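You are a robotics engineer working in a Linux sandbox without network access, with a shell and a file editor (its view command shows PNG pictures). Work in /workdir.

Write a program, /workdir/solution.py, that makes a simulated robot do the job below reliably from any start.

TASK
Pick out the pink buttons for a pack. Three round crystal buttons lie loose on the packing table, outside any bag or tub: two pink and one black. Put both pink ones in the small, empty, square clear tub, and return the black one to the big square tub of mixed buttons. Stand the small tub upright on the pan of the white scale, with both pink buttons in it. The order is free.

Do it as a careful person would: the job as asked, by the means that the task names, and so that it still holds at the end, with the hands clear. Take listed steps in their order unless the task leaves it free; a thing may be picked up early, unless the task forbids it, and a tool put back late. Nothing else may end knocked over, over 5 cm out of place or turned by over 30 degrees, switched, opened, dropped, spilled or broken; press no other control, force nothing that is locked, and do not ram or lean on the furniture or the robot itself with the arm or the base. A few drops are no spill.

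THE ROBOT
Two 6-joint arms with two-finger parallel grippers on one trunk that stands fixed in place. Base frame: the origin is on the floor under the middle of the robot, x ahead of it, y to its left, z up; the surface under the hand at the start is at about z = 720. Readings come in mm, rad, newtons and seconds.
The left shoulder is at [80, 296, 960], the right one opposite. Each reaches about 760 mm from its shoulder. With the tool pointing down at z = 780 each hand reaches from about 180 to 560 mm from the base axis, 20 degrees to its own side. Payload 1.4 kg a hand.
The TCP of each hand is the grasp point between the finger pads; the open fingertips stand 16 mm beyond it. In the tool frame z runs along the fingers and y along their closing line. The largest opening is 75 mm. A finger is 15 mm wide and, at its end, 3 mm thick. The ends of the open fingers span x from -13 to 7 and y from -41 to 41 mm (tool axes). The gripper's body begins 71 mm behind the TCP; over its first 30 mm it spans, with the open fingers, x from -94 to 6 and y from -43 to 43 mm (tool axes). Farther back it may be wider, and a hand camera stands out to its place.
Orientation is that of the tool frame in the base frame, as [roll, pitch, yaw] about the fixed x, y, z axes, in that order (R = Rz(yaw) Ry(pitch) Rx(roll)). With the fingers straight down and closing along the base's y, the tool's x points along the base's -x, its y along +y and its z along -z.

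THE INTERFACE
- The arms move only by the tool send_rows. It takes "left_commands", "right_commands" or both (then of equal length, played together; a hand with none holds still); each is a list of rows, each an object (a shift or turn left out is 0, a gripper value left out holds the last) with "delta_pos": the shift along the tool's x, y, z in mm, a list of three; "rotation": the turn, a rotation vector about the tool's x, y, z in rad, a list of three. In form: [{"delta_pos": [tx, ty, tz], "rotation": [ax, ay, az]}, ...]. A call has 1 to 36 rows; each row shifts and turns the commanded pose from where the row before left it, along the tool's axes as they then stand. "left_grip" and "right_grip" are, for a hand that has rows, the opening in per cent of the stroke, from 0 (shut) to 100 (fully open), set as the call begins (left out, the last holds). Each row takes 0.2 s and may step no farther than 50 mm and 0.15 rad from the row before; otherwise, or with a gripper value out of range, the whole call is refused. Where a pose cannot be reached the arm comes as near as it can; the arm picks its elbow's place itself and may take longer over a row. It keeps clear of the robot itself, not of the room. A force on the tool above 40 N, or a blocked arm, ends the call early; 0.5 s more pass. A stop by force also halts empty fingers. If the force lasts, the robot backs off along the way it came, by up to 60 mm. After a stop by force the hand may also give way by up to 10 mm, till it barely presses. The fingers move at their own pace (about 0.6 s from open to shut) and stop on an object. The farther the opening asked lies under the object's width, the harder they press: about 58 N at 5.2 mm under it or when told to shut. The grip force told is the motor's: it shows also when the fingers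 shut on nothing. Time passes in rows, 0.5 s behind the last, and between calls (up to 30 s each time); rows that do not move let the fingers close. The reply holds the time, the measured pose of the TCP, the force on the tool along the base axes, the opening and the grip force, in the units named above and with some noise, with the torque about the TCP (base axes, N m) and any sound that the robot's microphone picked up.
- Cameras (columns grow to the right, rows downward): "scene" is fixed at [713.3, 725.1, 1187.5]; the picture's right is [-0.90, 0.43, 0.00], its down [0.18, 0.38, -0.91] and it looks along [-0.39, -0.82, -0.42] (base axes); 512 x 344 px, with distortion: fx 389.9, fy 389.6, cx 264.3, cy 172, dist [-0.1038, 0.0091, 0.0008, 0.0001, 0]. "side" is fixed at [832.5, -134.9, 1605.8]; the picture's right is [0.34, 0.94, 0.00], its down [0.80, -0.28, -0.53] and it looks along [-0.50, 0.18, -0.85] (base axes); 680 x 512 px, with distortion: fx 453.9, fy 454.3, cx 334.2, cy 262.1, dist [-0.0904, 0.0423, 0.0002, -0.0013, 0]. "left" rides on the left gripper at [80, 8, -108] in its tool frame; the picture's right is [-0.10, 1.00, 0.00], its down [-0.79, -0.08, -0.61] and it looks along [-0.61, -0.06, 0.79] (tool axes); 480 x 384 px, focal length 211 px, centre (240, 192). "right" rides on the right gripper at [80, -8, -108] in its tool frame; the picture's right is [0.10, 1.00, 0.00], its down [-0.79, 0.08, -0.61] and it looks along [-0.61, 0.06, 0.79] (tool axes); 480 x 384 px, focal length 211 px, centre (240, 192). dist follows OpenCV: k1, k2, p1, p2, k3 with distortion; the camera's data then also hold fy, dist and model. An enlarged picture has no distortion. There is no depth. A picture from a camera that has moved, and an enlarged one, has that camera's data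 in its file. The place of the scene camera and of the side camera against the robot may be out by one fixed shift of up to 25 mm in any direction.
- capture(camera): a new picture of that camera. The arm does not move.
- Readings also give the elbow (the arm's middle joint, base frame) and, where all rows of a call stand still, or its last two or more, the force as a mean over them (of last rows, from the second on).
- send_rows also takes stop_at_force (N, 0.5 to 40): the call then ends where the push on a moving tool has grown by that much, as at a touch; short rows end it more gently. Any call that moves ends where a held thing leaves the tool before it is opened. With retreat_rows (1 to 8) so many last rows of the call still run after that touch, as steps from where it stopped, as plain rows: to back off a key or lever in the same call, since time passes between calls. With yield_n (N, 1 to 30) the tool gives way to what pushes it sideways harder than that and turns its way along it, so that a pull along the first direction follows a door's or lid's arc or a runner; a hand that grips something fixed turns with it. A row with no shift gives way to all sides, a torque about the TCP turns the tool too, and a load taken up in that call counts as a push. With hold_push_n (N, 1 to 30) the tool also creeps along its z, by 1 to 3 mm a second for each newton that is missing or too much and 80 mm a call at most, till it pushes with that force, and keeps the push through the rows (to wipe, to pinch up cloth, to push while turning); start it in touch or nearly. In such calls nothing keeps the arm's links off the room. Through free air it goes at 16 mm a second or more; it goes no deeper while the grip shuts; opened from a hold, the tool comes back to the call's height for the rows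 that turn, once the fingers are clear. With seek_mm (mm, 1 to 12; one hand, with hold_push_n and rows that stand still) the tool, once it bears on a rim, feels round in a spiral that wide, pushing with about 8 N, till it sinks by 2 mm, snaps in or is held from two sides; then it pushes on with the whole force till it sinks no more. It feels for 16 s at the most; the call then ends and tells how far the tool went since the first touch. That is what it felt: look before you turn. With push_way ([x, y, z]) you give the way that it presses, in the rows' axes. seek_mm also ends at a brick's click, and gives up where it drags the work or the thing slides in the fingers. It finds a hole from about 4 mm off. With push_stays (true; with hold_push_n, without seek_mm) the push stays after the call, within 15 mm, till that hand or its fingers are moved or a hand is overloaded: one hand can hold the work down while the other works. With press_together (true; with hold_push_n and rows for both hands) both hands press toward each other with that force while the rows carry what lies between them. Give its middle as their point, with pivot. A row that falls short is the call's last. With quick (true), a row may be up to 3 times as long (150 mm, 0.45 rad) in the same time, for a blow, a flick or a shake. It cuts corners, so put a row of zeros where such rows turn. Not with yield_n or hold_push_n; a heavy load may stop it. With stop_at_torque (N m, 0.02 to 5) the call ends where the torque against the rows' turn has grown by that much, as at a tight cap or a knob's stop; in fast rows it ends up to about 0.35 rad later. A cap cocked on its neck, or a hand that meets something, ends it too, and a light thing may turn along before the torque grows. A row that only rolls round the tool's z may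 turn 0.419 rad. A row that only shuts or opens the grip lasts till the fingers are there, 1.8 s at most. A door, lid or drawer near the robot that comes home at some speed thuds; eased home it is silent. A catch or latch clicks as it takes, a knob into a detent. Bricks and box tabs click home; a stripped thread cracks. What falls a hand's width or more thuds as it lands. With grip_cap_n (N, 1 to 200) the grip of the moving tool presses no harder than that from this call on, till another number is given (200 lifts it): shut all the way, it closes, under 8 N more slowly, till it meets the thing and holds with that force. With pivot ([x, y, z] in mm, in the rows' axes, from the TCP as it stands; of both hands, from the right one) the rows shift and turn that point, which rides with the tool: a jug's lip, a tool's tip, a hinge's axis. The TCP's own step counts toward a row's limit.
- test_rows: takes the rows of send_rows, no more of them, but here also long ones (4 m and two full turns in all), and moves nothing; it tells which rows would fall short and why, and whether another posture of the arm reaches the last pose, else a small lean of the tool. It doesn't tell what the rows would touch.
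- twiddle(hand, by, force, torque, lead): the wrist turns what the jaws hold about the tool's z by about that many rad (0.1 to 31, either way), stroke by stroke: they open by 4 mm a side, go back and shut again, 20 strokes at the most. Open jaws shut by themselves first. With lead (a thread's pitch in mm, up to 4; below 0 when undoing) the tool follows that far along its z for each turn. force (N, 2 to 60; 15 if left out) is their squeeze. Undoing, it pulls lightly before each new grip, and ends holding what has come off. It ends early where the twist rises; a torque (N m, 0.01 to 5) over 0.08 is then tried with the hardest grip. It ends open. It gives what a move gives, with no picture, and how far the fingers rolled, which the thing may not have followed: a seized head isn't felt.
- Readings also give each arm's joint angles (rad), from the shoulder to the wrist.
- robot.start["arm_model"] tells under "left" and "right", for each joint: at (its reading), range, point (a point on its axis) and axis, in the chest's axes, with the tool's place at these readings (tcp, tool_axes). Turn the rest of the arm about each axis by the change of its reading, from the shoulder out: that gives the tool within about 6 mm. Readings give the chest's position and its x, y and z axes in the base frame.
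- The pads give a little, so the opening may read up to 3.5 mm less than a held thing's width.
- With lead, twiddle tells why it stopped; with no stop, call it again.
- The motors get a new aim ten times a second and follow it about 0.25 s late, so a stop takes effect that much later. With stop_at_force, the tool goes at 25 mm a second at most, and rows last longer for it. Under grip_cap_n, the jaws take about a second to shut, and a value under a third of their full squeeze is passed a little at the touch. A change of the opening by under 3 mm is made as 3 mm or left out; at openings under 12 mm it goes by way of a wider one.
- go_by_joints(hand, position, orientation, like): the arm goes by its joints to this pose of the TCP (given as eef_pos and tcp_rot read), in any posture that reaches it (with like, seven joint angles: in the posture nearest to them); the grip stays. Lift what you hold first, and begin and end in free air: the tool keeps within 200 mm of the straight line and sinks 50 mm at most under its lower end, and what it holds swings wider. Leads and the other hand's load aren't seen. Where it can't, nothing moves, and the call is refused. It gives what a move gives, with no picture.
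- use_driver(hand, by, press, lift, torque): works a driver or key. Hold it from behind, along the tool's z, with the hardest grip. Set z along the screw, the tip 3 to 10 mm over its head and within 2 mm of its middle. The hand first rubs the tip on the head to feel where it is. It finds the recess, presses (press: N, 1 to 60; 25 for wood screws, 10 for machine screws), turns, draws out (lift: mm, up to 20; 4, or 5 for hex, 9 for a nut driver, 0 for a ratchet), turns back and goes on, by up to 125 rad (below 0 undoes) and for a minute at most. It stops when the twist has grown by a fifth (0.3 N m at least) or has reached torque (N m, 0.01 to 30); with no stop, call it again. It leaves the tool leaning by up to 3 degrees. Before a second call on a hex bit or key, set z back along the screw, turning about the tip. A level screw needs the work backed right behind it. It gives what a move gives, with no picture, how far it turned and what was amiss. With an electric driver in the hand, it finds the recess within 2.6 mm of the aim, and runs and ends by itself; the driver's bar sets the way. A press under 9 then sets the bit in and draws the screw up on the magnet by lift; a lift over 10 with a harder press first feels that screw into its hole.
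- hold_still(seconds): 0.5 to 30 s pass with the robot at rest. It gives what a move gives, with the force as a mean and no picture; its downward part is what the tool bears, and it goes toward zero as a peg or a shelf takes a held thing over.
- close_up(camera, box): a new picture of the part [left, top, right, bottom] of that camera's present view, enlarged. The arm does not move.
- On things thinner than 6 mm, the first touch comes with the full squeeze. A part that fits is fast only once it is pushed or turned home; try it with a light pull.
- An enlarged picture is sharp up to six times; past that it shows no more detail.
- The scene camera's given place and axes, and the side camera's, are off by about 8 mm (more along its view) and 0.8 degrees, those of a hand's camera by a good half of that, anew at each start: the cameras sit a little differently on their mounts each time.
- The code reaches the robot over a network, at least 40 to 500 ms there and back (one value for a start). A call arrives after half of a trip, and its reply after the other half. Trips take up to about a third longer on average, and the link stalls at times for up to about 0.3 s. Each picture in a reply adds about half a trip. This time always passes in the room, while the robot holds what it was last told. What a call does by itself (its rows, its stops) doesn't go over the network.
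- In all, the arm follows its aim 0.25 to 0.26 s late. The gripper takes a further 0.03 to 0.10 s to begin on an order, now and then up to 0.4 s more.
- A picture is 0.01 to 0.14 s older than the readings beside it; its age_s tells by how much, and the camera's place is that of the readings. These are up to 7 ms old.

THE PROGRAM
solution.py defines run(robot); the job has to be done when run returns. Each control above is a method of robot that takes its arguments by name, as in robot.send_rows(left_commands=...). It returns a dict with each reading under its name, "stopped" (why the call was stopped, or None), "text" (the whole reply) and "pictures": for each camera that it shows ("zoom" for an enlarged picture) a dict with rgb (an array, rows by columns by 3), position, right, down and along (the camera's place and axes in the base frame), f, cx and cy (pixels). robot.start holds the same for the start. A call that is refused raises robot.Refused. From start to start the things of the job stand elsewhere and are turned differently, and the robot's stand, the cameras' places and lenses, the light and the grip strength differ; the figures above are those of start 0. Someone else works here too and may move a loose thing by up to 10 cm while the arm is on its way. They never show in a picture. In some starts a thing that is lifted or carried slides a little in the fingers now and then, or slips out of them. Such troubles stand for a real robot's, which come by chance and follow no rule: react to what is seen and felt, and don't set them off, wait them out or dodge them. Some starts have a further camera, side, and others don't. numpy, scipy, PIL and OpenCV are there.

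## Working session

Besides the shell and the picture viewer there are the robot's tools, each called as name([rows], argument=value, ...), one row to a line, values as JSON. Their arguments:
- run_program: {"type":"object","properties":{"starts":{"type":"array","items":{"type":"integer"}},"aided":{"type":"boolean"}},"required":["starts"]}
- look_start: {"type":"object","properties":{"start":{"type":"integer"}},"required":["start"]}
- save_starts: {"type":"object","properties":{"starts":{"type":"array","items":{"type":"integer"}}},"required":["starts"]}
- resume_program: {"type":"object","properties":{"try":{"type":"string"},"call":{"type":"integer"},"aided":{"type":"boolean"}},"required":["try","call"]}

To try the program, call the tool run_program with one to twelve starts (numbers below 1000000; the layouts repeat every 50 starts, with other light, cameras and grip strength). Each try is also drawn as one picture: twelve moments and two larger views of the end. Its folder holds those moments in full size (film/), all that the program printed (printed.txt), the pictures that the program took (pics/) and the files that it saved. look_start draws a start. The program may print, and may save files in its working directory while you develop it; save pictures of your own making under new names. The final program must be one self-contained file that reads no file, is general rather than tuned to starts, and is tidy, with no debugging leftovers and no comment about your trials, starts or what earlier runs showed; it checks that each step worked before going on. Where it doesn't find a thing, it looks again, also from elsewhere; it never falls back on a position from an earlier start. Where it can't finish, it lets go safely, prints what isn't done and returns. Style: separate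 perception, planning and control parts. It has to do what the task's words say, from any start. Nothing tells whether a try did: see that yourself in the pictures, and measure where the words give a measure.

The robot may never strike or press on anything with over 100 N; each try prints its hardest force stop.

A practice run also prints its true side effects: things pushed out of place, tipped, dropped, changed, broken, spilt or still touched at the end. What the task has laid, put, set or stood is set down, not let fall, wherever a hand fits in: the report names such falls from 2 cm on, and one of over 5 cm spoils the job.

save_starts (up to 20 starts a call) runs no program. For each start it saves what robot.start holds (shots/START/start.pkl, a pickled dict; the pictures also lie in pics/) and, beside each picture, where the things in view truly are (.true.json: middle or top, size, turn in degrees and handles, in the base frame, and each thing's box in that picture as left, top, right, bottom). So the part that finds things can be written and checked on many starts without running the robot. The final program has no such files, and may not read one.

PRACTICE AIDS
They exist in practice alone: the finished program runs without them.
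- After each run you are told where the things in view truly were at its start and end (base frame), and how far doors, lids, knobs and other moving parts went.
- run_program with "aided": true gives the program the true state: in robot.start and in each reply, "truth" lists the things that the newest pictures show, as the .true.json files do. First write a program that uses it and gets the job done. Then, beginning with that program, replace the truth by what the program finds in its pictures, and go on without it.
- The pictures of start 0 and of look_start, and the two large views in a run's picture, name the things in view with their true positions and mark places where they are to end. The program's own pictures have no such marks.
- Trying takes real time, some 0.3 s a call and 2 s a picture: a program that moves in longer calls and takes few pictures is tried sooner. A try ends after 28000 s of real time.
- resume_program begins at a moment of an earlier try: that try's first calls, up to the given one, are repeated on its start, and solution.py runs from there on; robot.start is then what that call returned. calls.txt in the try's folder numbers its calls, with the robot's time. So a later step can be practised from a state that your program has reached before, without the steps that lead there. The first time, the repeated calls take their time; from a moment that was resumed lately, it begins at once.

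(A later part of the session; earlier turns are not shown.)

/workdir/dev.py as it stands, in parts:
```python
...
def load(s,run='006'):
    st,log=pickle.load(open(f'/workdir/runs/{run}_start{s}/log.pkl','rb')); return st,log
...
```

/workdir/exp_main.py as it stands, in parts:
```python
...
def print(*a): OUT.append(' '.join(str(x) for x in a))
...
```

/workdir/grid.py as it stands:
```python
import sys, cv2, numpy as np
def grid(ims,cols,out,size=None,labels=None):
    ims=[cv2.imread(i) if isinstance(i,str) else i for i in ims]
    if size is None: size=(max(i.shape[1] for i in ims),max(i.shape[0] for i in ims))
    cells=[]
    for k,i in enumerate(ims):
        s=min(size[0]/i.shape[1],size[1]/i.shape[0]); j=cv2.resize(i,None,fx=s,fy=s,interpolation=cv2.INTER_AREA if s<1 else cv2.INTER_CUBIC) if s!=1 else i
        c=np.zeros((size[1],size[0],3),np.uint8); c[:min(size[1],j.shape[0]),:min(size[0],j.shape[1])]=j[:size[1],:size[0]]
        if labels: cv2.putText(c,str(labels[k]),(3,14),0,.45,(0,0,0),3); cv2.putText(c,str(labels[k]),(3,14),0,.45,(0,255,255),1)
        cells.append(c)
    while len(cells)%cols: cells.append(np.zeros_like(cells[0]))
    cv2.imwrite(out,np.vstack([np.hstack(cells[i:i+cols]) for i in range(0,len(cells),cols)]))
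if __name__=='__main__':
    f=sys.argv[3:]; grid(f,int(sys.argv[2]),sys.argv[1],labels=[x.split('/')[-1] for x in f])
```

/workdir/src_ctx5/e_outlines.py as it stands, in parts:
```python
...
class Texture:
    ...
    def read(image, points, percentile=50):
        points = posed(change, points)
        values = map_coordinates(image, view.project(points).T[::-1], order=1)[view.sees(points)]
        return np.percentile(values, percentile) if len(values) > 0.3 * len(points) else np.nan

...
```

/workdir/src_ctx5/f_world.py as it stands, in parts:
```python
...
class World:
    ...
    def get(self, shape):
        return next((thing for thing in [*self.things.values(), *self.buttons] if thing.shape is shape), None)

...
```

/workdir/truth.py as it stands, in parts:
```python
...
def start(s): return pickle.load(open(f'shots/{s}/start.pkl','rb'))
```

View /workdir/runs/029_start120/film.png

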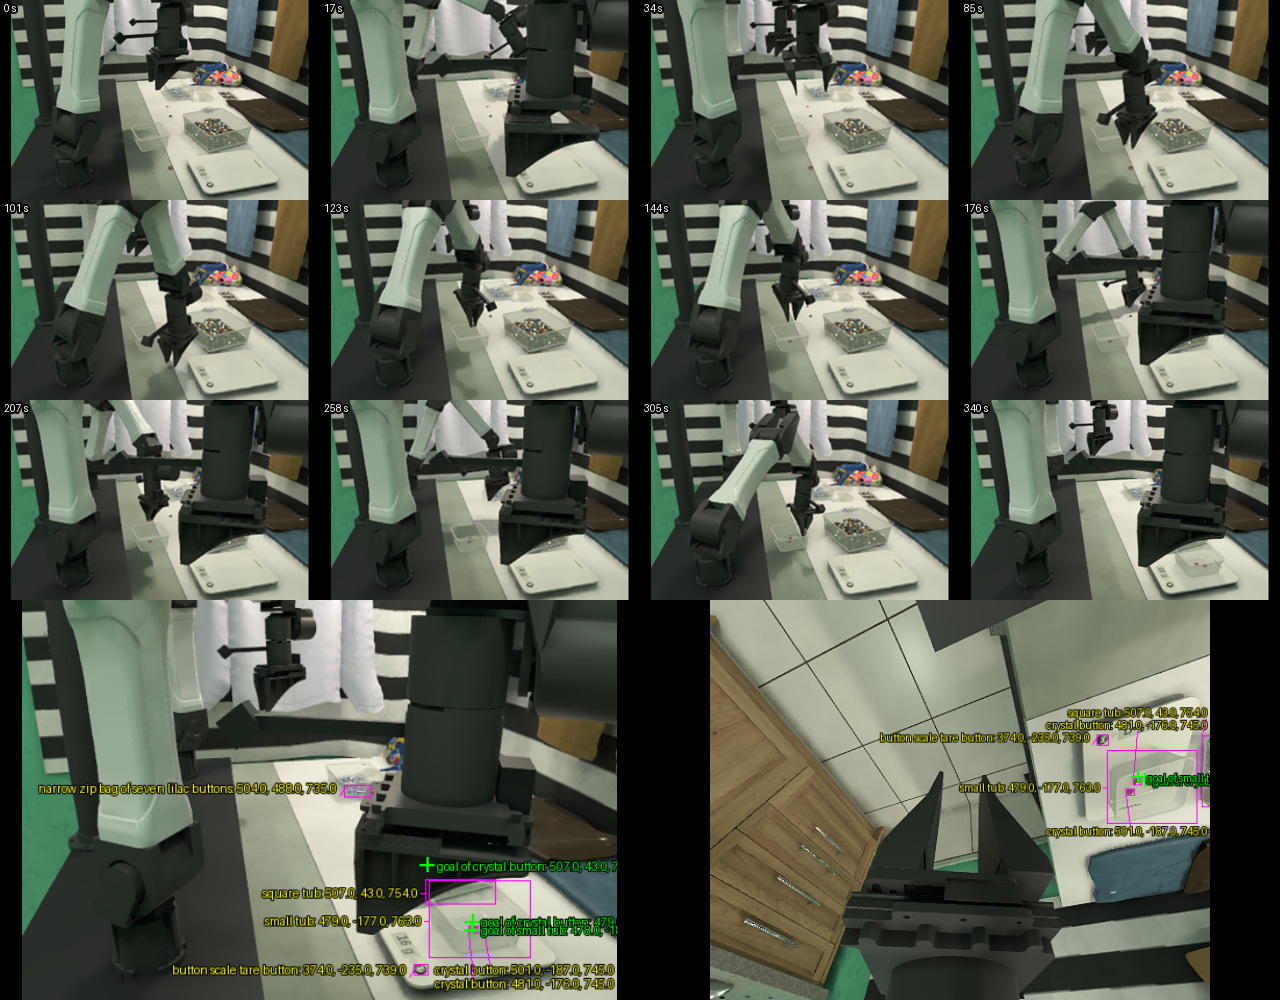

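```bash
cd /workdir; cat sv.py; python sv.py 29 120 31 32; grep -rl "does not stay" runs --include=*.txt | head; cat dbg.py
```

```text
"""sv.py run start views... : show logged views with the believed things drawn in"""
from dev import *
from grid import grid
def logged(run,s):
    st,L=pickle.load(open(f'runs/{int(run):03d}_start{s}/views.pkl','rb')); return st,L
def mkview(st,l,errors=None):
    m=ArmModel(st,l['side']); m.errors=l['errors'] if errors is None else errors; return HandView(l['picture'],m,l['joints'],l['opening'])
SH={s.name:s for s in(SMALL_TUB,BIG_TUB,SCALE,OBLONG_TUB)}
if __name__=='__main__':
    st,L=logged(*sys.argv[1:3]); ims=[];lab=[]
    for k in map(int,sys.argv[3:]):
        l=L[k]; v=mkview(st,l); im=v.rgb[...,::-1].copy()
        for n,(p,y) in l['things'].items(): draw(im,v,Thing(SH[n],p,y))
        for n,p in l['buttons']: q=v.project(p+2.5*UP); cv2.circle(im,(int(q[0]),int(q[1])),14,(0,255,0),1)
        if im.shape[1]<900: im=np.hstack([im,np.zeros_like(im)]) if any(L[int(j)]['picture']['rgb'].shape[1]>900 for j in sys.argv[3:]) else im
        ims.append(im); lab.append(f"{k} {l['side']} call {l['call']} "+str(np.r_[v.tcp,np.degrees(pose_of(v.tcp,v.tool)[3:])].round()))
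    wide=ims[0].shape[1]>900
    grid(ims,2 if wide else 3,'v/a.png',size=(720,288) if wide else (480,384),labels=lab)


# ---- development wrapper
import pickle, traceback, time as _time
np.set_printoptions(precision=1, suppress=True, linewidth=200)
FIT = [0, 0]
FORCE = {}
OUT, VIEWS, CALLS, TRUTH = [], [], [0], {}
def _fmt(v):
    if isinstance(v, (float, np.floating)): return f'{v:.2f}'
    if isinstance(v, tuple): return str(np.array(v))
    return str(v).replace('\n', '')
def NOTE(tag, **kw): OUT.append(f'[{CALLS[0]}] {tag} ' + ' '.join(f'{k}={_fmt(v)}' for k, v in kw.items()))
def _deg(p): return np.r_[p[:3], np.degrees(p[3:])]
def _wrap(cls, name, after):
    old = getattr(cls, name)
    def new(self, *a, **k):
        r = old(self, *a, **k); after(self, r, *a, **k); return r
    setattr(cls, name, new)
def _view(arm, v, picture):
    VIEWS.append(dict(side=arm.side, picture=picture, joints=arm.joints, opening=arm.opening, errors=arm.model.errors.copy(), call=CALLS[0],
                      things={t.shape.name: (t.position.copy(), t.yaw) for t in list(arm.plan.world.things.values())},
                      buttons=[(b.shape.name, b.position.copy()) for b in arm.plan.world.buttons], truth=dict(TRUTH)))
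    v.number = len(VIEWS) - 1
_wrap(Arm, 'view', _view)
_go = Arm.go
def _go2(self, path, stride=32.0, within=None):
    z = self.pose
    NOTE('  go', side=self.side[0], n=len(path), to=_deg(path[-1]), d=np.linalg.norm((path[-1] - z)[:3]), miss_before=_deg(z - getattr(self, '_last', z)))
    self._last = path[-1]
    _go(self, path, stride, within)
Arm.go = _go2
_wrap(Arm, 'grip', lambda arm, r, *a, **k: NOTE('grip', side=arm.side[0], asked=a, width=arm.opening, force=FORCE.get(arm.side), at=arm.pose[:3]))
_wrap(Arm, 'lower', lambda arm, r, goal: NOTE('lower', touched=r, off=_deg(arm.pose - goal)))
_sight = World.sight
def _sight2(self, view, thing, *a, **k):
    p, y = thing.position.copy(), thing.yaw; r = _sight(self, view, thing, *a, **k)
    NOTE('sight', view=view.number, thing=thing.shape.name, ok=r, at=thing.position, moved=thing.position - p, turned=np.degrees(thing.yaw - y)); return r
World.sight = _sight2
_wrap(World, 'take_survey', lambda w, r, *a, **k: NOTE('survey', **{f'{i}{t.shape.name}': np.r_[t.position[:2], np.degrees(t.yaw), sum(m.thing is t for m in w.matches)].round() for i, t in enumerate([*w.things.values(), *w.buttons])}))
TIPS = {}
_wrap(World, 'add_fingertips', lambda w, r, view, pixels: TIPS.update({view.model.side: (view.number, pixels)}))
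_init = Setback.__init__
def _init2(self, *a): NOTE('SETBACK', why=a[0]); _init(self, *a)
Setback.__init__ = _init2
class _Robot:
    def __init__(self, r): self._r = r
    def __getattr__(self, n):
        f = getattr(self._r, n)
        if n not in ('send_rows', 'close_up', 'capture', 'test_rows', 'hold_still'): return f
        def g(**k):
            r = f(**k); CALLS[0] += 1
            FORCE.update({s: np.array(r[s + '_force']) for s in SIDES if s + '_force' in r})
            for t in r.get('truth') or []:
                if t['name'] in ('small tub', 'square tub', 'button scale', 'oblong tub') and t['name'] in TRUTH:
                    o = TRUTH[t['name']]
                    if np.linalg.norm(np.subtract(o[1]['centre'], t['centre'])) > 6: NOTE('MOVED', name=t['name'], since=o[0], was=o[1]['centre'], now=t['centre'], yaw=(o[1]['yaw'], t['yaw']))
                if t['name'] == 'crystal button' and t['name'] + str(t['centre']) not in TRUTH and t['foot_top_z'][1] == 725: NOTE('TRUEBUTTON', at=t['centre'])
                if t['name'] != 'lilac crystal button': TRUTH[t['name'] + (str(t['centre']) if t['name'] == 'crystal button' else '')] = (CALLS[0], t)
            if n == 'send_rows' and ('fall' in r['text'] or 'sound' in r['text']): NOTE('TEXT', text=[l for l in r['text'].split('\n') if 'fall' in l or 'sound' in l])
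            return r
        return g
_run = run
def run(robot):
    t = _time.time()
    try: _run(_Robot(robot))
    except Exception: OUT.append(traceback.format_exc()); print(traceback.format_exc()[-300:])
    finally:
        NOTE('end', real=_time.time() - t)
        open('out.txt', 'w').write('\n'.join(OUT) + '\n'); pickle.dump((dict(robot.start, tips=TIPS), VIEWS), open('views.pkl', 'wb'))
```

View /workdir/v/a.png

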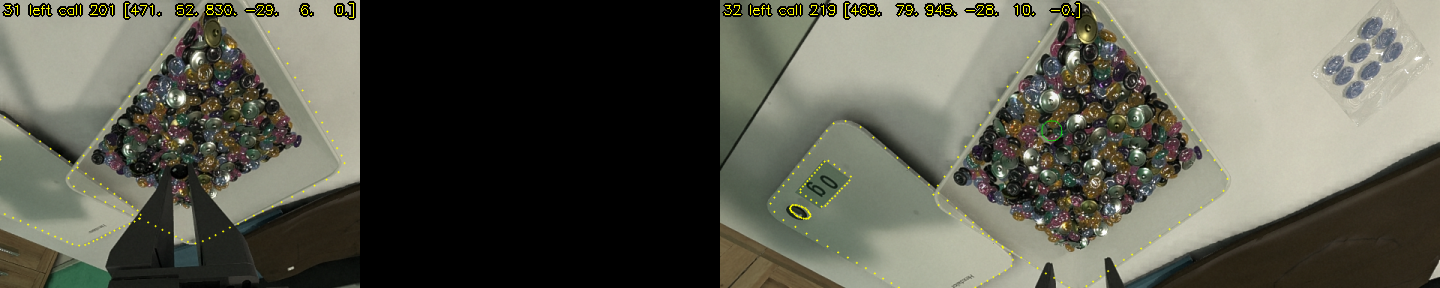

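```bash
cd /workdir; python - <<'E'
import pickle,cv2,numpy as np
st,L=pickle.load(open('runs/029_start120/views.pkl','rb'))
a=L[31]['picture']['rgb'][...,::-1]; b=L[32]['picture']['rgb'][...,::-1]
print(a.shape,b.shape)
a=cv2.resize(a[0:300,80:470],None,fx=2,fy=2,interpolation=cv2.INTER_CUBIC); b=cv2.resize(b[0:384,280:700],None,fx=1.5625,fy=1.5625,interpolation=cv2.INTER_CUBIC)
cv2.imwrite('v/b.png',np.hstack([a,b[:600]]))
E
grep -n "bed" src/*.py; cat shots/20/pics/*left.true.json | head -c 2500
```

```text
(384, 480, 3) (384, 960, 3)
src/e_outlines.py:37:    bed: float = 0.0
src/g_plan.py:134:            spots = np.repeat(combinations(span, span, [tub.shape.bed + extra]), len(angles), axis=0)
{"time_s": 0.0, "things": [{"name": "crystal button", "centre": [401.0, 367.0, 723.0], "size": [14.0, 14.0, 5.0], "yaw": -98.0, "tilt": 0, "foot_top_z": [720.0, 725.0], "box": [345, 125, 353, 132]}, {"name": "small tub", "centre": [264.0, 42.0, 745.0], "size": [110.0, 110.0, 50.0], "yaw": -81.0, "tilt": 0, "foot_top_z": [720.0, 770.0], "box": [81, 30, 194, 138]}, {"name": "crystal button", "centre": [297.0, -118.0, 723.0], "size": [14.0, 14.0, 5.0], "yaw": -4.0, "tilt": 0, "foot_top_z": [720.0, 725.0], "box": [63, 119, 73, 128]}, {"name": "button scale pan", "top": [478.0, -180.0, 738.0], "size": [146.0, 140.0], "yaw": -90.0}, {"name": "crystal button", "centre": [389.0, 253.0, 723.0], "size": [14.0, 14.0, 5.0], "yaw": 46.0, "tilt": 0, "foot_top_z": [720.0, 725.0], "box": [284, 130, 292, 137]}, {"name": "square tub", "centre": [507.0, 43.0, 754.0], "size": [183.0, 195.0, 68.0], "yaw": 11.0, "tilt": 0, "foot_top_z": [720.0, 788.0], "box": [126, 157, 252, 251]}, {"name": "button scale tare button", "centre": [374.0, -235.0, 739.0], "handles": [[374.0, -235.0, 741.0]], "moves": "slides",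 "axis": [0.0, 0.0, -1.0], "now": -0.0, "shut_open": [0.0, 2.0], "box": [27, 173, 40, 181]}, {"name": "button scale", "centre": [460.0, -180.0, 729.0], "size": [170.0, 220.0, 18.0], "yaw": -90.0, "tilt": 0, "foot_top_z": [720.0, 738.0], "box": [15, 153, 144, 240]}, {"name": "lilac crystal button", "centre": [553.0, 287.0, 723.0], "size": [14.0, 14.0, 5.0], "yaw": -6.0, "tilt": 2, "foot_top_z": [720.0, 726.0]}, {"name": "lilac crystal button", "centre": [564.0, 261.0, 723.0], "size": [14.0, 14.0, 5.0], "yaw": 26.0, "tilt": 2, "foot_top_z": [720.0, 726.0]}, {"name": "lilac crystal button", "centre": [566.0, 280.0, 723.0], "size": [14.0, 14.0, 5.0], "yaw": 4.0, "tilt": 0, "foot_top_z": [720.0, 726.0]}, {"name": "lilac crystal button", "centre": [578.0, 268.0, 723.0], "size": [14.0, 14.0, 5.0], "yaw": 86.0, "tilt": 0, "foot_top_z": [720.0, 726.0]}, {"name": "lilac crystal button", "centre": [567.0, 296.0, 723.0], "size": [14.0, 14.0, 5.0], "yaw": -76.0, "tilt": 0, "foot_top_z": [720.0, 726.0]}, {"name": "small zip bag", "centre": [584.0, 287.0, 724.0], "corners": [[637.0, 277.0, 722.0], [612.0, 332.0, 721.0], [532.0, 296.0, 725.0], [556.0, 242.0, 725.0]], "top_z": 731.0, "own_corners": [[532.0, 296.0, 725.0], [556.0, 242.0, 725.0], [637.0, 277.0, 722.0], [612.0, 332.0, 721.0]], "lies_open": 1.0}, {"name": "lilac crystal button", "centre": [586.0, 287.0, 723.0], "size": [14.0, 14.0
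```

View /workdir/v/b.png

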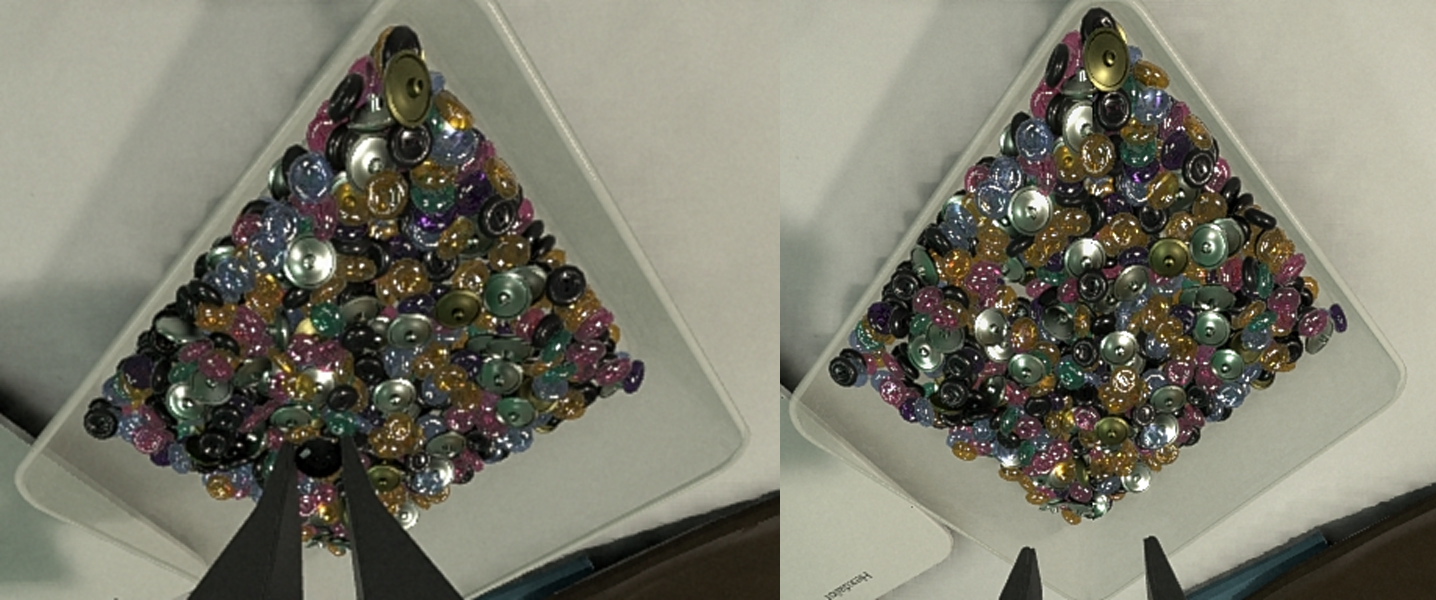

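```bash
cd /workdir; cp -r src src_ctx6; tail -4 runs/029_start120/calls.txt; sed -n 28,60p src/e_outlines.py; cat > solution.py <<'E'
import numpy as np
def run(robot):
    def show(r):
        out=[]
        for t in r.get('truth') or []:
            if t['name']=='crystal button' and t['centre'][1]>-60:
                out.append((t['centre'],t['yaw'],t['tilt'],t['foot_top_z']))
        print(r['time_s'],out)
    cams=list(robot.start['pictures']) if robot.start.get('pictures') else []
    print(cams)
    for k in range(14):
        try: show(robot.capture(camera='side'))
        except robot.Refused: show(robot.capture(camera='scene'))
        robot.hold_still(seconds=0.5)
E
```

```text
261 336.0 s send_rows
262 336.2 s close_up
263 336.5 s close_up
264 339.5 s send_rows

@dataclass(frozen=True)
class Shape:
    """A kind of thing: its lines (first the upper edge), the turn after which it looks the same, the slope of its
    walls, the height at which a button comes to lie in it, how speckled it is inside, and a dark mark on it."""
    name: str
    loops: tuple
    period: float
    draft: float = 0.0
    bed: float = 0.0
    filling: tuple = PLAIN
    mark: Loop = None

    def trace(self, eye=(0.0, 0.0, 0.0)):
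        """The points and normals of the lines that show to an eye at that place in the thing's frame."""
        parts = []
        for loop in self.loops:
            points, normals = loop.trace(64 if loop.length > 100 else 32)
            shows = (((eye - points) * normals).sum(axis=1) > 70) | (not loop.near_side_only)
            parts.append((points[shows], normals[shows]))
        return tuple(map(np.vstack, zip(*parts)))


SMALL_TUB = Shape("small tub", (Loop(109, 109, 17, 49), Loop(87, 87, 8, 2)), np.pi / 2, 0.23, 5.0)
BIG_TUB = Shape("big tub", (Loop(183, 195, 14, 67), Loop(165, 177, 8, 1, near_side_only=True)), np.pi, 0.13, 9.0, HEAPED)
OBLONG_TUB = Shape("oblong tub", (Loop(185, 129, 14, 49),), np.pi, 0.2, filling=EITHER)
TARE_KEY, DISPLAY = Loop(18, 18, 9, 19, (-86, -55)), Loop(24, 60, 2, 18, (-86, 0))
PAN_CENTRE = np.array([18.0, 0.0, 18.0])
SCALE = Shape("scale", (Loop(220, 170, 20, 17), DISPLAY, TARE_KEY), 2 * np.pi, mark=TARE_KEY)
PINK, BLACK = (Shape(f"{colour} button", (Loop(14, 14, 7, BUTTON_HEIGHT),), np.pi) for colour in ("pink", "black"))


@dataclass(eq=False)
```

resume_program(try="029_start120", call=264, aided=true)

```text
start 120: the program crashed; ended at 340 s after 1 calls; force stops 0; side effects: none; picture: runs/030_start120/film.png
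truly, at the start (base frame, mm): crystal button middle [401.0, 367.0, 723.0], turned -98.0 degrees; small tub middle [264.0, 42.0, 745.0], turned -81.0 degrees; crystal button middle [297.0, -118.0, 723.0], turned -4.0 degrees; button scale pan top [478.0, -180.0, 738.0], turned -90.0 degrees; crystal button middle [389.0, 253.0, 723.0], turned 46.0 degrees; square tub middle [507.0, 43.0, 754.0], turned 11.0 degrees; button scale tare button middle [374.0, -235.0, 739.0], slid to -0.0 (shut 0.0, open 2.0); button scale middle [460.0, -180.0, 729.0], turned -90.0 degrees; lilac crystal button middle [552.0, 287.0, 723.0], turned -6.0 degrees; lilac crystal button middle [564.0, 262.0, 723.0], turned 26.0 degrees; lilac crystal button middle [566.0, 280.0, 723.0], turned 5.0 degrees; lilac crystal button middle [567.0, 297.0, 723.0], turned -76.0 degrees; lilac crystal button middle [578.0, 268.0, 723.0], turned 86.0 degrees; small zip bag middle [584.0, 287.0, 724.0], its own corners [[532.0, 296.0, 725.0], [556.0, 242.0, 725.0], [637.0, 278.0, 722.0], [612.0, 332.0, 721.0]], 100% lying open; lilac crystal button middle [581.0, 301.0, 723.0], turned -36.0 degrees; lilac crystal button middle [586.0, 287.0, 723.0], turned -86.0 degrees
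truly, at the end (base frame, mm): crystal button middle [501.0, -187.0, 745.0], turned 79.0 degrees; small tub middle [479.0, -177.0, 763.0], turned -179.0 degrees; crystal button middle [481.0, -176.0, 745.0], turned -33.0 degrees; button scale pan top [478.0, -180.0, 738.0], turned -90.0 degrees; crystal button middle [481.0, 40.0, 733.0], turned -60.0 degrees; square tub middle [507.0, 43.0, 754.0], turned 11.0 degrees; button scale tare button middle [374.0, -235.0, 739.0], slid to -0.0 (shut 0.0, open 2.0); lilac crystal button middle [475.0, 484.0, 728.0], turned 84.0 degrees; lilac crystal button middle [474.0, 499.0, 728.0], turned 55.0 degrees; lilac crystal button middle [484.0, 474.0, 729.0], turned 42.0 degrees; lilac crystal button middle [488.0, 500.0, 730.0], turned 84.0 degrees; crystal button middle [473.0, 534.0, 727.0], turned -24.0 degrees; lilac crystal button middle [498.0, 476.0, 732.0], turned -13.0 degrees; narrow zip bag of seven lilac buttons middle [504.0, 488.0, 735.0], its own corners [[457.0, 511.0, 730.0], [460.0, 459.0, 729.0], [553.0, 464.0, 738.0], [549.0, 517.0, 739.0]], 100% lying open; crystal button middle [474.0, 549.0, 727.0], turned -37.0 degrees; lilac crystal button middle [501.0, 495.0, 732.0], turned -43.0 degrees
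truly, parts that move: button scale tare button slides from 0 (shut) to 2 (open) mm: -0 at the start, -0 to -0 on the way, -0 at the end
[]
Traceback (most recent call last):
  File "solution.py", line 12, in run
    try: show(robot.capture(camera='side'))
         ~~~~^^^^^^^^^^^^^^^^^^^^^^^^^^^^^^
  File "solution.py", line 8, in show
    print(r['time_s'],out)
          ~^^^^^^^^^^
KeyError: 'time_s'
```

```bash
cd /workdir; cat > solution.py <<'E'
import numpy as np
def run(robot):
    def show(r):
        out=[]
        for t in r.get('truth') or []:
            if t['name']=='crystal button' and -60<t['centre'][1]<150:
                out.append((t['centre'],t['yaw'],t['tilt'],t['foot_top_z']))
        return out
    for k in range(24):
        try: r=robot.capture(camera='side')
        except robot.Refused: r=robot.capture(camera='scene')
        h=robot.hold_still(seconds=0.5)
        print(h.get('time_s'),show(r))
E
```

```text
(no output)
```

resume_program(try="029_start120", call=264, aided=true)

```text
start 120: the program ran to its end; ended at 374 s after 48 calls; force stops 0; side effects: none; picture: runs/031_start120/film.png
truly, at the start (base frame, mm): crystal button middle [401.0, 367.0, 723.0], turned -98.0 degrees; small tub middle [264.0, 42.0, 745.0], turned -81.0 degrees; crystal button middle [297.0, -118.0, 723.0], turned -4.0 degrees; button scale pan top [478.0, -180.0, 738.0], turned -90.0 degrees; crystal button middle [389.0, 253.0, 723.0], turned 46.0 degrees; square tub middle [507.0, 43.0, 754.0], turned 11.0 degrees; button scale tare button middle [374.0, -235.0, 739.0], slid to -0.0 (shut 0.0, open 2.0); button scale middle [460.0, -180.0, 729.0], turned -90.0 degrees; lilac crystal button middle [552.0, 287.0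, 723.0], turned -6.0 degrees; lilac crystal button middle [564.0, 262.0, 723.0], turned 26.0 degrees; lilac crystal button middle [566.0, 280.0, 723.0], turned 5.0 degrees; lilac crystal button middle [567.0, 297.0, 723.0], turned -76.0 degrees; lilac crystal button middle [578.0, 268.0, 723.0], turned 86.0 degrees; small zip bag middle [584.0, 287.0, 724.0], its own corners [[532.0, 296.0, 725.0], [556.0, 242.0, 725.0], [637.0, 278.0, 722.0], [612.0, 332.0, 721.0]], 100% lying open; lilac crystal button middle [581.0, 301.0, 723.0], turned -36.0 degrees; lilac crystal button middle [586.0, 287.0, 723.0], turned -86.0 degrees
truly, at the end (base frame, mm): crystal button middle [501.0, -187.0, 745.0], turned 79.0 degrees; small tub middle [479.0, -177.0, 763.0], turned -179.0 degrees; crystal button middle [481.0, -176.0, 745.0], turned -33.0 degrees; button scale pan top [478.0, -180.0, 738.0], turned -90.0 degrees; square tub middle [507.0, 43.0, 754.0], turned 11.0 degrees; button scale tare button middle [374.0, -235.0, 739.0], slid to -0.0 (shut 0.0, open 2.0); lilac crystal button middle [475.0, 484.0, 728.0], turned 84.0 degrees; lilac crystal button middle [484.0, 474.0, 729.0], turned 42.0 degrees; lilac crystal button middle [498.0, 476.0, 732.0], turned -13.0 degrees; narrow zip bag of seven lilac buttons middle [504.0, 488.0, 735.0], its own corners [[457.0, 511.0, 730.0], [460.0, 459.0, 729.0], [553.0, 464.0, 738.0], [549.0, 517.0, 739.0]], 100% lying open; narrow zip bag of lilac buttons and one blue middle [508.0, 488.0, 727.0], its own corners [[556.0, 464.0, 729.0], [553.0, 517.0, 729.0], [460.0, 512.0, 726.0], [463.0, 459.0, 725.0]], 100% lying open; narrow zip bag of eight lilac buttons middle [500.0, 542.0, 734.0], its own corners [[547.0, 518.0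, 728.0], [544.0, 571.0, 729.0], [452.0, 566.0, 738.0], [455.0, 513.0, 737.0]], 100% lying open; oblong tub middle [502.0, 543.0, 745.0], turned -87.0 degrees; narrow zip bag of blue buttons middle [503.0, 543.0, 727.0], its own corners [[455.0, 566.0, 729.0], [458.0, 514.0, 729.0], [551.0, 519.0, 726.0], [548.0, 572.0, 726.0]], 100% lying open; narrow zip bag of lilac buttons and one teal middle [502.0, 598.0, 734.0], its own corners [[455.0, 621.0, 729.0], [458.0, 569.0, 730.0], [550.0, 574.0, 737.0], [547.0, 627.0, 737.0]], 100% lying open; button scale middle [460.0, -180.0, 729.0], turned -90.0 degrees
truly, parts that move: button scale tare button slides from 0 (shut) to 2 (open) mm: -0 at the start, -0 to -0 on the way, -0 at the end
340.9 []
342.3 []
343.7 []
345.1 []
346.6 []
348.0 []
349.4 []
350.8 []
352.2 []
353.7 []
355.1 []
356.6 []
358.0 []
359.4 []
360.8 []
362.3 []
363.7 []
365.2 []
366.6 []
368.0 []
369.5 []
370.9 []
372.3 []
373.8 []
```

```bash
cd /workdir; cat > exp_heap.py <<'E'
import numpy as np, cv2, pickle
from scipy.spatial.transform import Rotation as R
MODE, DX, DY = 'A', 0, 0
def run(robot):
    st={'r':robot.start}
    def go(d,n=1,**k):
        ax=R.from_euler('xyz',st['r']['left_tcp_rot']).as_matrix()
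        rows=[{'delta_pos':(ax.T@np.array(x,float)/n).tolist()} for x in np.atleast_2d(d) for _ in range(n)]
        st['r']=robot.send_rows(left_commands=rows,**k)
        return st['r']
    def say(tag): r=st['r']; print(tag,r['left_eef_pos'],r['left_force'],r['left_width'],r['stopped'])
    go([0,0,0]); say('start')
    for k in range(3): robot.hold_still(seconds=0.5)
    ims=[]
    for k in range(12):
        r=robot.close_up(camera='left',box=[80,0,340,208]); ims.append(r['pictures']['zoom']['rgb']); robot.hold_still(seconds=1.0)
    pickle.dump(ims,open('ims.pkl','wb'))
E
cp exp_heap.py solution.py; sed -n 199,204p runs/029_start120/calls.txt
```

```text
199 258.2 s send_rows
200 263.7 s send_rows
201 263.9 s close_up
202 265.5 s send_rows
203 266.9 s send_rows
204 267.8 s send_rows
```

resume_program(try="029_start120", call=202, aided=true)

```text
start 120: the program ran to its end; ended at 293 s after 28 calls; force stops 0; side effects: stock black is still touched; picture: runs/032_start120/film.png
truly, at the start (base frame, mm): crystal button middle [401.0, 367.0, 723.0], turned -98.0 degrees; small tub middle [264.0, 42.0, 745.0], turned -81.0 degrees; crystal button middle [297.0, -118.0, 723.0], turned -4.0 degrees; button scale pan top [478.0, -180.0, 738.0], turned -90.0 degrees; crystal button middle [389.0, 253.0, 723.0], turned 46.0 degrees; square tub middle [507.0, 43.0, 754.0], turned 11.0 degrees; button scale tare button middle [374.0, -235.0, 739.0], slid to -0.0 (shut 0.0, open 2.0); button scale middle [460.0, -180.0, 729.0], turned -90.0 degrees; lilac crystal button middle [552.0, 287.0, 723.0], turned -6.0 degrees; lilac crystal button middle [564.0, 262.0, 723.0], turned 26.0 degrees; lilac crystal button middle [566.0,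 280.0, 723.0], turned 5.0 degrees; lilac crystal button middle [567.0, 297.0, 723.0], turned -76.0 degrees; lilac crystal button middle [578.0, 268.0, 723.0], turned 86.0 degrees; small zip bag middle [584.0, 287.0, 724.0], its own corners [[532.0, 296.0, 725.0], [556.0, 242.0, 725.0], [637.0, 278.0, 722.0], [612.0, 332.0, 721.0]], 100% lying open; lilac crystal button middle [581.0, 301.0, 723.0], turned -36.0 degrees; lilac crystal button middle [586.0, 287.0, 723.0], turned -86.0 degrees
truly, at the end (base frame, mm): crystal button middle [268.0, 64.0, 727.0], turned 177.0 degrees; small tub middle [261.0, 40.0, 745.0], turned -81.0 degrees; crystal button middle [260.0, 43.0, 727.0], turned 65.0 degrees; button scale pan top [478.0, -180.0, 738.0], turned -90.0 degrees; crystal button middle [466.0, 40.0, 807.0], turned 23.0 degrees; square tub middle [507.0, 43.0, 754.0], turned 11.0 degrees; button scale middle [460.0, -180.0, 729.0], turned -90.0 degrees; lilac crystal button middle [564.0, 262.0, 723.0], turned 26.0 degrees; lilac crystal button middle [578.0, 268.0, 723.0], turned 86.0 degrees; lilac crystal button middle [566.0, 280.0, 723.0], turned 5.0 degrees; lilac crystal button middle [552.0, 287.0, 723.0], turned -6.0 degrees; lilac crystal button middle [595.0, 275.0, 723.0], turned -28.0 degrees; small zip bag middle [584.0, 287.0, 724.0], its own corners [[532.0, 296.0, 725.0], [556.0, 242.0, 725.0], [637.0, 278.0, 722.0], [612.0, 332.0, 721.0]], 100% lying open; lilac crystal button middle [586.0, 287.0, 723.0], turned -86.0 degrees; lilac crystal button middle [567.0, 297.0, 723.0], turned -76.0 degrees; button scale tare button middle [374.0, -235.0, 739.0], slid to -0.0 (shut 0.0, open 2.0)
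truly, parts that move: button scale tare button slides from 0 (shut) to 2 (open) mm: -0 at the start, -0 to -0 on the way, -0 at the end
start [462.8, 40.2, 824.3] [-0.3, -0.3, 0.7] 13.1 None
```

```bash
cd /workdir; cat > t38.py <<'E'
import pickle,sys,cv2,numpy as np
ims=np.array(pickle.load(open(sys.argv[1]+'/ims.pkl','rb')),float)
g=np.array([cv2.GaussianBlur(i,(0,0),1.2) for i in ims]); 
d=np.abs(g[-1]-g[0]).mean(-1); s=g.std(0).mean(-1)
o=np.hstack([ims[0][...,::-1],np.repeat(np.clip(s*12,0,255)[...,None],3,2),np.repeat(np.clip(d*5,0,255)[...,None],3,2)])
cv2.imwrite('v/a.png',o.astype('uint8')); print(ims.shape)
E
python t38.py runs/032_start120
```

```text
(12, 384, 480, 3)
```

View /workdir/v/a.png

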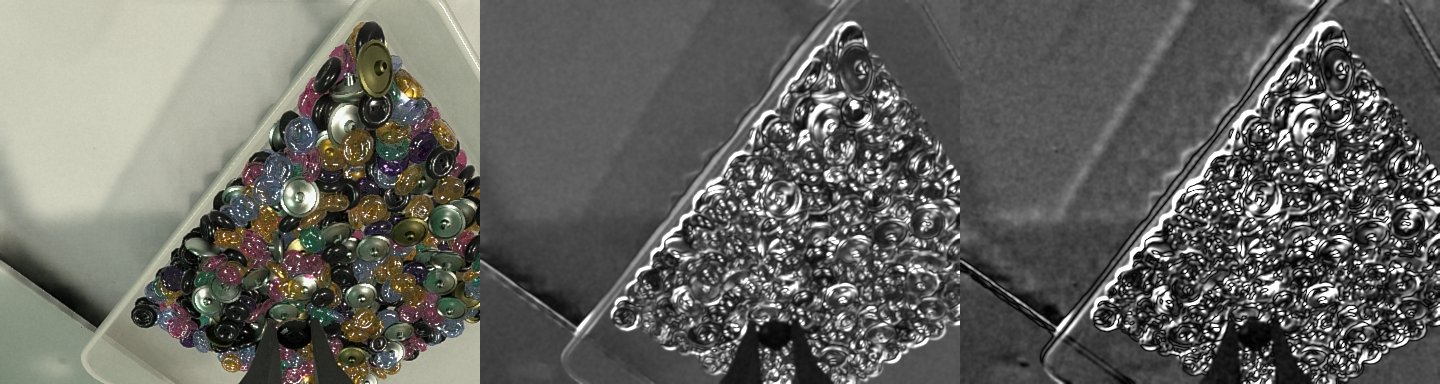

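```bash
cd /workdir; cat > t38.py <<'E'
import pickle,sys,cv2,numpy as np
ims=np.array(pickle.load(open(sys.argv[1]+'/ims.pkl','rb')),np.float32)
g=[cv2.GaussianBlur(i,(0,0),1.0) for i in ims]
mask=(ims[0].std(-1)>12).astype('uint8'); mask=cv2.dilate(mask,np.ones((9,9)))
out=[]
for i in g:
    W=np.eye(2,3,dtype=np.float32)
    _,W=cv2.findTransformECC(g[-1].mean(-1),i.mean(-1),W,cv2.MOTION_AFFINE,(3,100,1e-6),mask,3)
    w=cv2.warpAffine(i,W,(480,384),flags=cv2.INTER_LINEAR|cv2.WARP_INVERSE_MAP); w*=g[-1].mean()/w.mean(); out.append(w); print(W[:,2].round(1),end='')
g=np.array(out)
d=np.abs(g[-1]-g[-6]).mean(-1); s=g[-6:].std(0).mean(-1)
o=np.hstack([ims[0][...,::-1],np.repeat(np.clip(s*12,0,255)[...,None],3,2),np.repeat(np.clip(d*5,0,255)[...,None],3,2)])
cv2.imwrite('v/a.png',o.astype('uint8')); print(ims.shape)
E
python t38.py runs/032_start120
```

```text
[-1.5 -3.3][-1.4 -2.8][-1.1 -2.7][-0.9 -2.2][-0.8 -1.9][-0.8 -1.6][-0.6 -1.2][-0.5 -0.9][-0.3 -0.7][-0.2 -0.3][-0.  -0.2][-0. -0.](12, 384, 480, 3)
```

View /workdir/v/a.png

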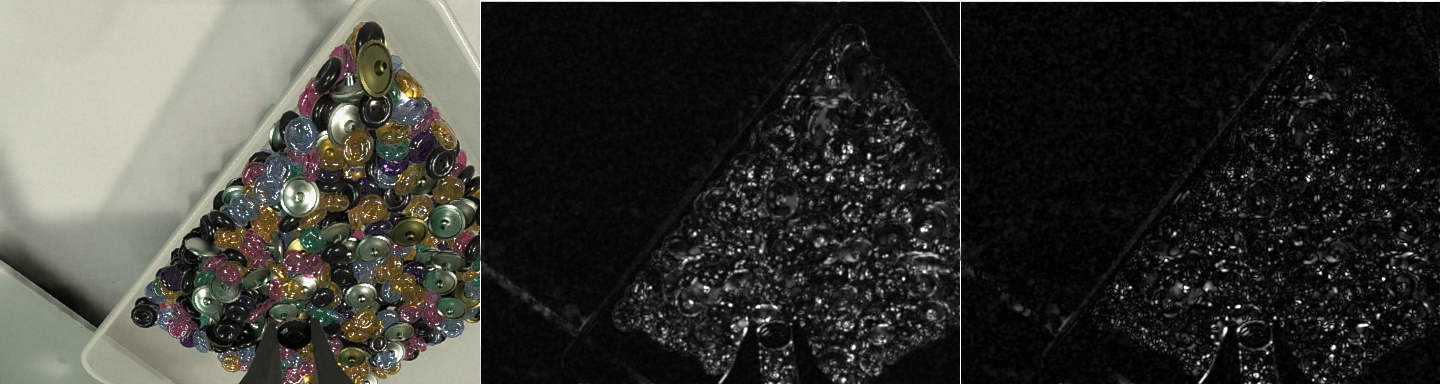

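```bash
cd /workdir; cat > exp_heap.py <<'E'
import numpy as np, cv2, pickle
from scipy.spatial.transform import Rotation as R
MODE, DX, DY = 'A', 0, 0
def run(robot):
    st={'r':robot.start}
    def go(d,n=1,**k):
        ax=R.from_euler('xyz',st['r']['left_tcp_rot']).as_matrix()
        rows=[{'delta_pos':(ax.T@np.array(x,float)/n).tolist()} for x in np.atleast_2d(d) for _ in range(n)]
        st['r']=robot.send_rows(left_commands=rows,**k)
        return st['r']
    def btn(r):
        return [(*map(int,t['centre']),int(t['yaw']),int(t['tilt'])) for t in r.get('truth') or [] if t['name']=='crystal button' and t['centre'][0]>400 and t['centre'][1]<200]
    def say(tag,look=True):
        r=st['r']; print(tag,r['left_eef_pos'][2],r['left_force'][2],r['left_width'],r['stopped'] or '',btn(robot.capture(camera='left')) if look else '')
    ax=R.from_euler('xyz',st['r']['left_tcp_rot']).as_matrix(); h=ax[:,0]*[1,1,0]; h/=np.linalg.norm(h); s=np.cross([0,0,1],h)
    go([10+DX,DY,-40],3); go([0,0,756-st['r']['left_eef_pos'][2]],3); go([0,0,756-st['r']['left_eef_pos'][2]],1)
    if MODE=='A':
        go([0,0,-9])
    if MODE in 'BCD':
        for k in range(8):
            if MODE=='B': go([0,0,-3.5])
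            if MODE=='C': go([h*8+[0,0,-1],-h*16+[0,0,-1.5],h*8+[0,0,-1]],2)
            if MODE=='D': go([h*8+[0,0,-1],-h*8+s*8+[0,0,-1],-h*8-s*8+[0,0,-1],h*8-s*8+[0,0,-.5],s*8],2)
            if st['r']['left_force'][2]>6: break
        say('pressed %d'%k)
        for k in range(4):
            if st['r']['left_force'][2]>3: go([0,0,3])
    say('down')
    go([0,0,0],2,left_grip=32); go([0,0,40],4); go([-10,0,40],2)
    seq=[]
    for k in range(16):
        seq+=btn(robot.capture(camera='left')); robot.hold_still(seconds=1.5)
    print(' '.join(str(e).replace(', ',',') for i,e in enumerate(seq) if i==0 or e!=seq[i-1]),len(seq))
E
cat > eh.sh <<'E'
#!/bin/sh
sed "s/^MODE, DX, DY = .*/MODE, DX, DY = '$1', $2, $3/" /workdir/exp_heap.py > /workdir/solution.py
E
chmod +x eh.sh; ./eh.sh C 0 0
```

```text
(no output)
```

resume_program(try="029_start120", call=202, aided=true)

```text
start 120: the program ran to its end; ended at 330 s after 52 calls; force stops 0; side effects: none; picture: runs/033_start120/film.png
truly, at the start (base frame, mm): crystal button middle [401.0, 367.0, 723.0], turned -98.0 degrees; small tub middle [264.0, 42.0, 745.0], turned -81.0 degrees; crystal button middle [297.0, -118.0, 723.0], turned -4.0 degrees; button scale pan top [478.0, -180.0, 738.0], turned -90.0 degrees; crystal button middle [389.0, 253.0, 723.0], turned 46.0 degrees; square tub middle [507.0, 43.0, 754.0], turned 11.0 degrees; button scale tare button middle [374.0, -235.0, 739.0], slid to -0.0 (shut 0.0, open 2.0); button scale middle [460.0, -180.0, 729.0], turned -90.0 degrees; lilac crystal button middle [552.0, 287.0, 723.0], turned -6.0 degrees; lilac crystal button middle [564.0, 262.0, 723.0], turned 26.0 degrees; lilac crystal button middle [566.0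, 280.0, 723.0], turned 5.0 degrees; lilac crystal button middle [567.0, 297.0, 723.0], turned -76.0 degrees; lilac crystal button middle [578.0, 268.0, 723.0], turned 86.0 degrees; small zip bag middle [584.0, 287.0, 724.0], its own corners [[532.0, 296.0, 725.0], [556.0, 242.0, 725.0], [637.0, 278.0, 722.0], [612.0, 332.0, 721.0]], 100% lying open; lilac crystal button middle [581.0, 301.0, 723.0], turned -36.0 degrees; lilac crystal button middle [586.0, 287.0, 723.0], turned -86.0 degrees
truly, at the end (base frame, mm): crystal button middle [268.0, 64.0, 727.0], turned 177.0 degrees; small tub middle [261.0, 40.0, 745.0], turned -81.0 degrees; crystal button middle [260.0, 43.0, 727.0], turned 65.0 degrees; button scale pan top [478.0, -180.0, 738.0], turned -90.0 degrees; crystal button middle [470.0, 30.0, 730.0], turned -31.0 degrees; square tub middle [507.0, 43.0, 754.0], turned 11.0 degrees; button scale middle [460.0, -180.0, 729.0], turned -90.0 degrees; lilac crystal button middle [564.0, 262.0, 723.0], turned 26.0 degrees; lilac crystal button middle [578.0, 268.0, 723.0], turned 86.0 degrees; lilac crystal button middle [566.0, 280.0, 723.0], turned 5.0 degrees; lilac crystal button middle [552.0, 287.0, 723.0], turned -6.0 degrees; lilac crystal button middle [595.0, 275.0, 723.0], turned -28.0 degrees; small zip bag middle [584.0, 287.0, 724.0], its own corners [[532.0, 296.0, 725.0], [556.0, 242.0, 725.0], [637.0, 278.0, 722.0], [612.0, 332.0, 721.0]], 100% lying open; lilac crystal button middle [586.0, 287.0, 723.0], turned -86.0 degrees; lilac crystal button middle [567.0, 297.0, 723.0], turned -76.0 degrees; button scale tare button middle [374.0, -235.0, 739.0], slid to -0.0 (shut 0.0, open 2.0)
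truly, parts that move: button scale tare button slides from 0 (shut) to 2 (open) mm: -0 at the start, -0 to -0 on the way, -0 at the end
pressed 7 741.2 12.7 13.1  [(480, 34, 728, 23, 6)]
down 741.7 3.9 13.4  [(480, 34, 728, 23, 6)]
(472,30,731,-15,68) (472,30,731,-16,68) (471,30,730,-25,66) (470,30,730,-31,66) 16
```

```bash
cd /workdir; python - <<'E'
s=open('exp_heap.py').read()
s=s.replace("go([0,0,0],2,left_grip=32); go([0,0,40],4); go([-10,0,40],2)","go([0,0,0],3,left_grip=32); say('open'); go([0,0,12],4); say('up12'); go([0,0,28],4); say('up40'); go([-10,0,40],2)")
open('exp_heap.py','w').write(s)
E
./eh.sh D 15 10
```

```text
(no output)
```

resume_program(try="029_start120", call=202, aided=true)

```text
start 120: the program ran to its end; ended at 339 s after 55 calls; force stops 0; side effects: none; picture: runs/034_start120/film.png
truly, at the start (base frame, mm): crystal button middle [401.0, 367.0, 723.0], turned -98.0 degrees; small tub middle [264.0, 42.0, 745.0], turned -81.0 degrees; crystal button middle [297.0, -118.0, 723.0], turned -4.0 degrees; button scale pan top [478.0, -180.0, 738.0], turned -90.0 degrees; crystal button middle [389.0, 253.0, 723.0], turned 46.0 degrees; square tub middle [507.0, 43.0, 754.0], turned 11.0 degrees; button scale tare button middle [374.0, -235.0, 739.0], slid to -0.0 (shut 0.0, open 2.0); button scale middle [460.0, -180.0, 729.0], turned -90.0 degrees; lilac crystal button middle [552.0, 287.0, 723.0], turned -6.0 degrees; lilac crystal button middle [564.0, 262.0, 723.0], turned 26.0 degrees; lilac crystal button middle [566.0, 280.0, 723.0], turned 5.0 degrees; lilac crystal button middle [567.0, 297.0, 723.0], turned -76.0 degrees; lilac crystal button middle [578.0, 268.0, 723.0], turned 86.0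 degrees; small zip bag middle [584.0, 287.0, 724.0], its own corners [[532.0, 296.0, 725.0], [556.0, 242.0, 725.0], [637.0, 278.0, 722.0], [612.0, 332.0, 721.0]], 100% lying open; lilac crystal button middle [581.0, 301.0, 723.0], turned -36.0 degrees; lilac crystal button middle [586.0, 287.0, 723.0], turned -86.0 degrees
truly, at the end (base frame, mm): crystal button middle [268.0, 64.0, 727.0], turned 177.0 degrees; small tub middle [261.0, 40.0, 745.0], turned -81.0 degrees; crystal button middle [260.0, 43.0, 727.0], turned 65.0 degrees; button scale pan top [478.0, -180.0, 738.0], turned -90.0 degrees; crystal button middle [490.0, 43.0, 728.0], turned 0.0 degrees; square tub middle [507.0, 43.0, 754.0], turned 11.0 degrees; button scale middle [460.0, -180.0, 729.0], turned -90.0 degrees; lilac crystal button middle [564.0, 262.0, 723.0], turned 26.0 degrees; lilac crystal button middle [578.0, 268.0, 723.0], turned 86.0 degrees; lilac crystal button middle [566.0, 280.0, 723.0], turned 5.0 degrees; lilac crystal button middle [552.0, 287.0, 723.0], turned -6.0 degrees; lilac crystal button middle [595.0, 275.0, 723.0], turned -28.0 degrees; small zip bag middle [584.0, 287.0, 724.0], its own corners [[532.0, 296.0, 725.0], [556.0, 242.0, 725.0], [637.0, 278.0, 722.0], [612.0, 332.0, 721.0]], 100% lying open; lilac crystal button middle [586.0, 287.0, 723.0], turned -86.0 degrees; lilac crystal button middle [567.0, 297.0, 723.0], turned -76.0 degrees; lilac crystal button middle [581.0, 301.0, 723.0], turned -36.0 degrees
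truly, parts that move: button scale tare button slides from 0 (shut) to 2 (open) mm: -0 at the start, -0 to -0 on the way, -0 at the end
pressed 7 741.4 5.4 13.1  [(492, 45, 727, 23, 0)]
down 742.3 0.5 13.1  [(492, 45, 727, 23, 0)]
open 742.2 2.8 24.0  [(491, 45, 727, 18, 1)]
up12 743.2 -0.5 24.0  [(491, 45, 727, 14, 1)]
up40 758.9 -2.4 24.0  [(490, 44, 727, 9, 3)]
(490,44,727,6,6) (490,43,728,5,14) (490,43,727,5,3) (490,43,727,3,8) (490,43,727,4,7) (490,43,727,3,5) (489,43,727,3,6) (489,43,728,6,12) (490,43,727,2,11) (490,43,727,2,10) 10
```

```bash
cd /workdir; cat > solution.py <<'E'
def run(robot):
    pass
E
```

```text
(no output)
```

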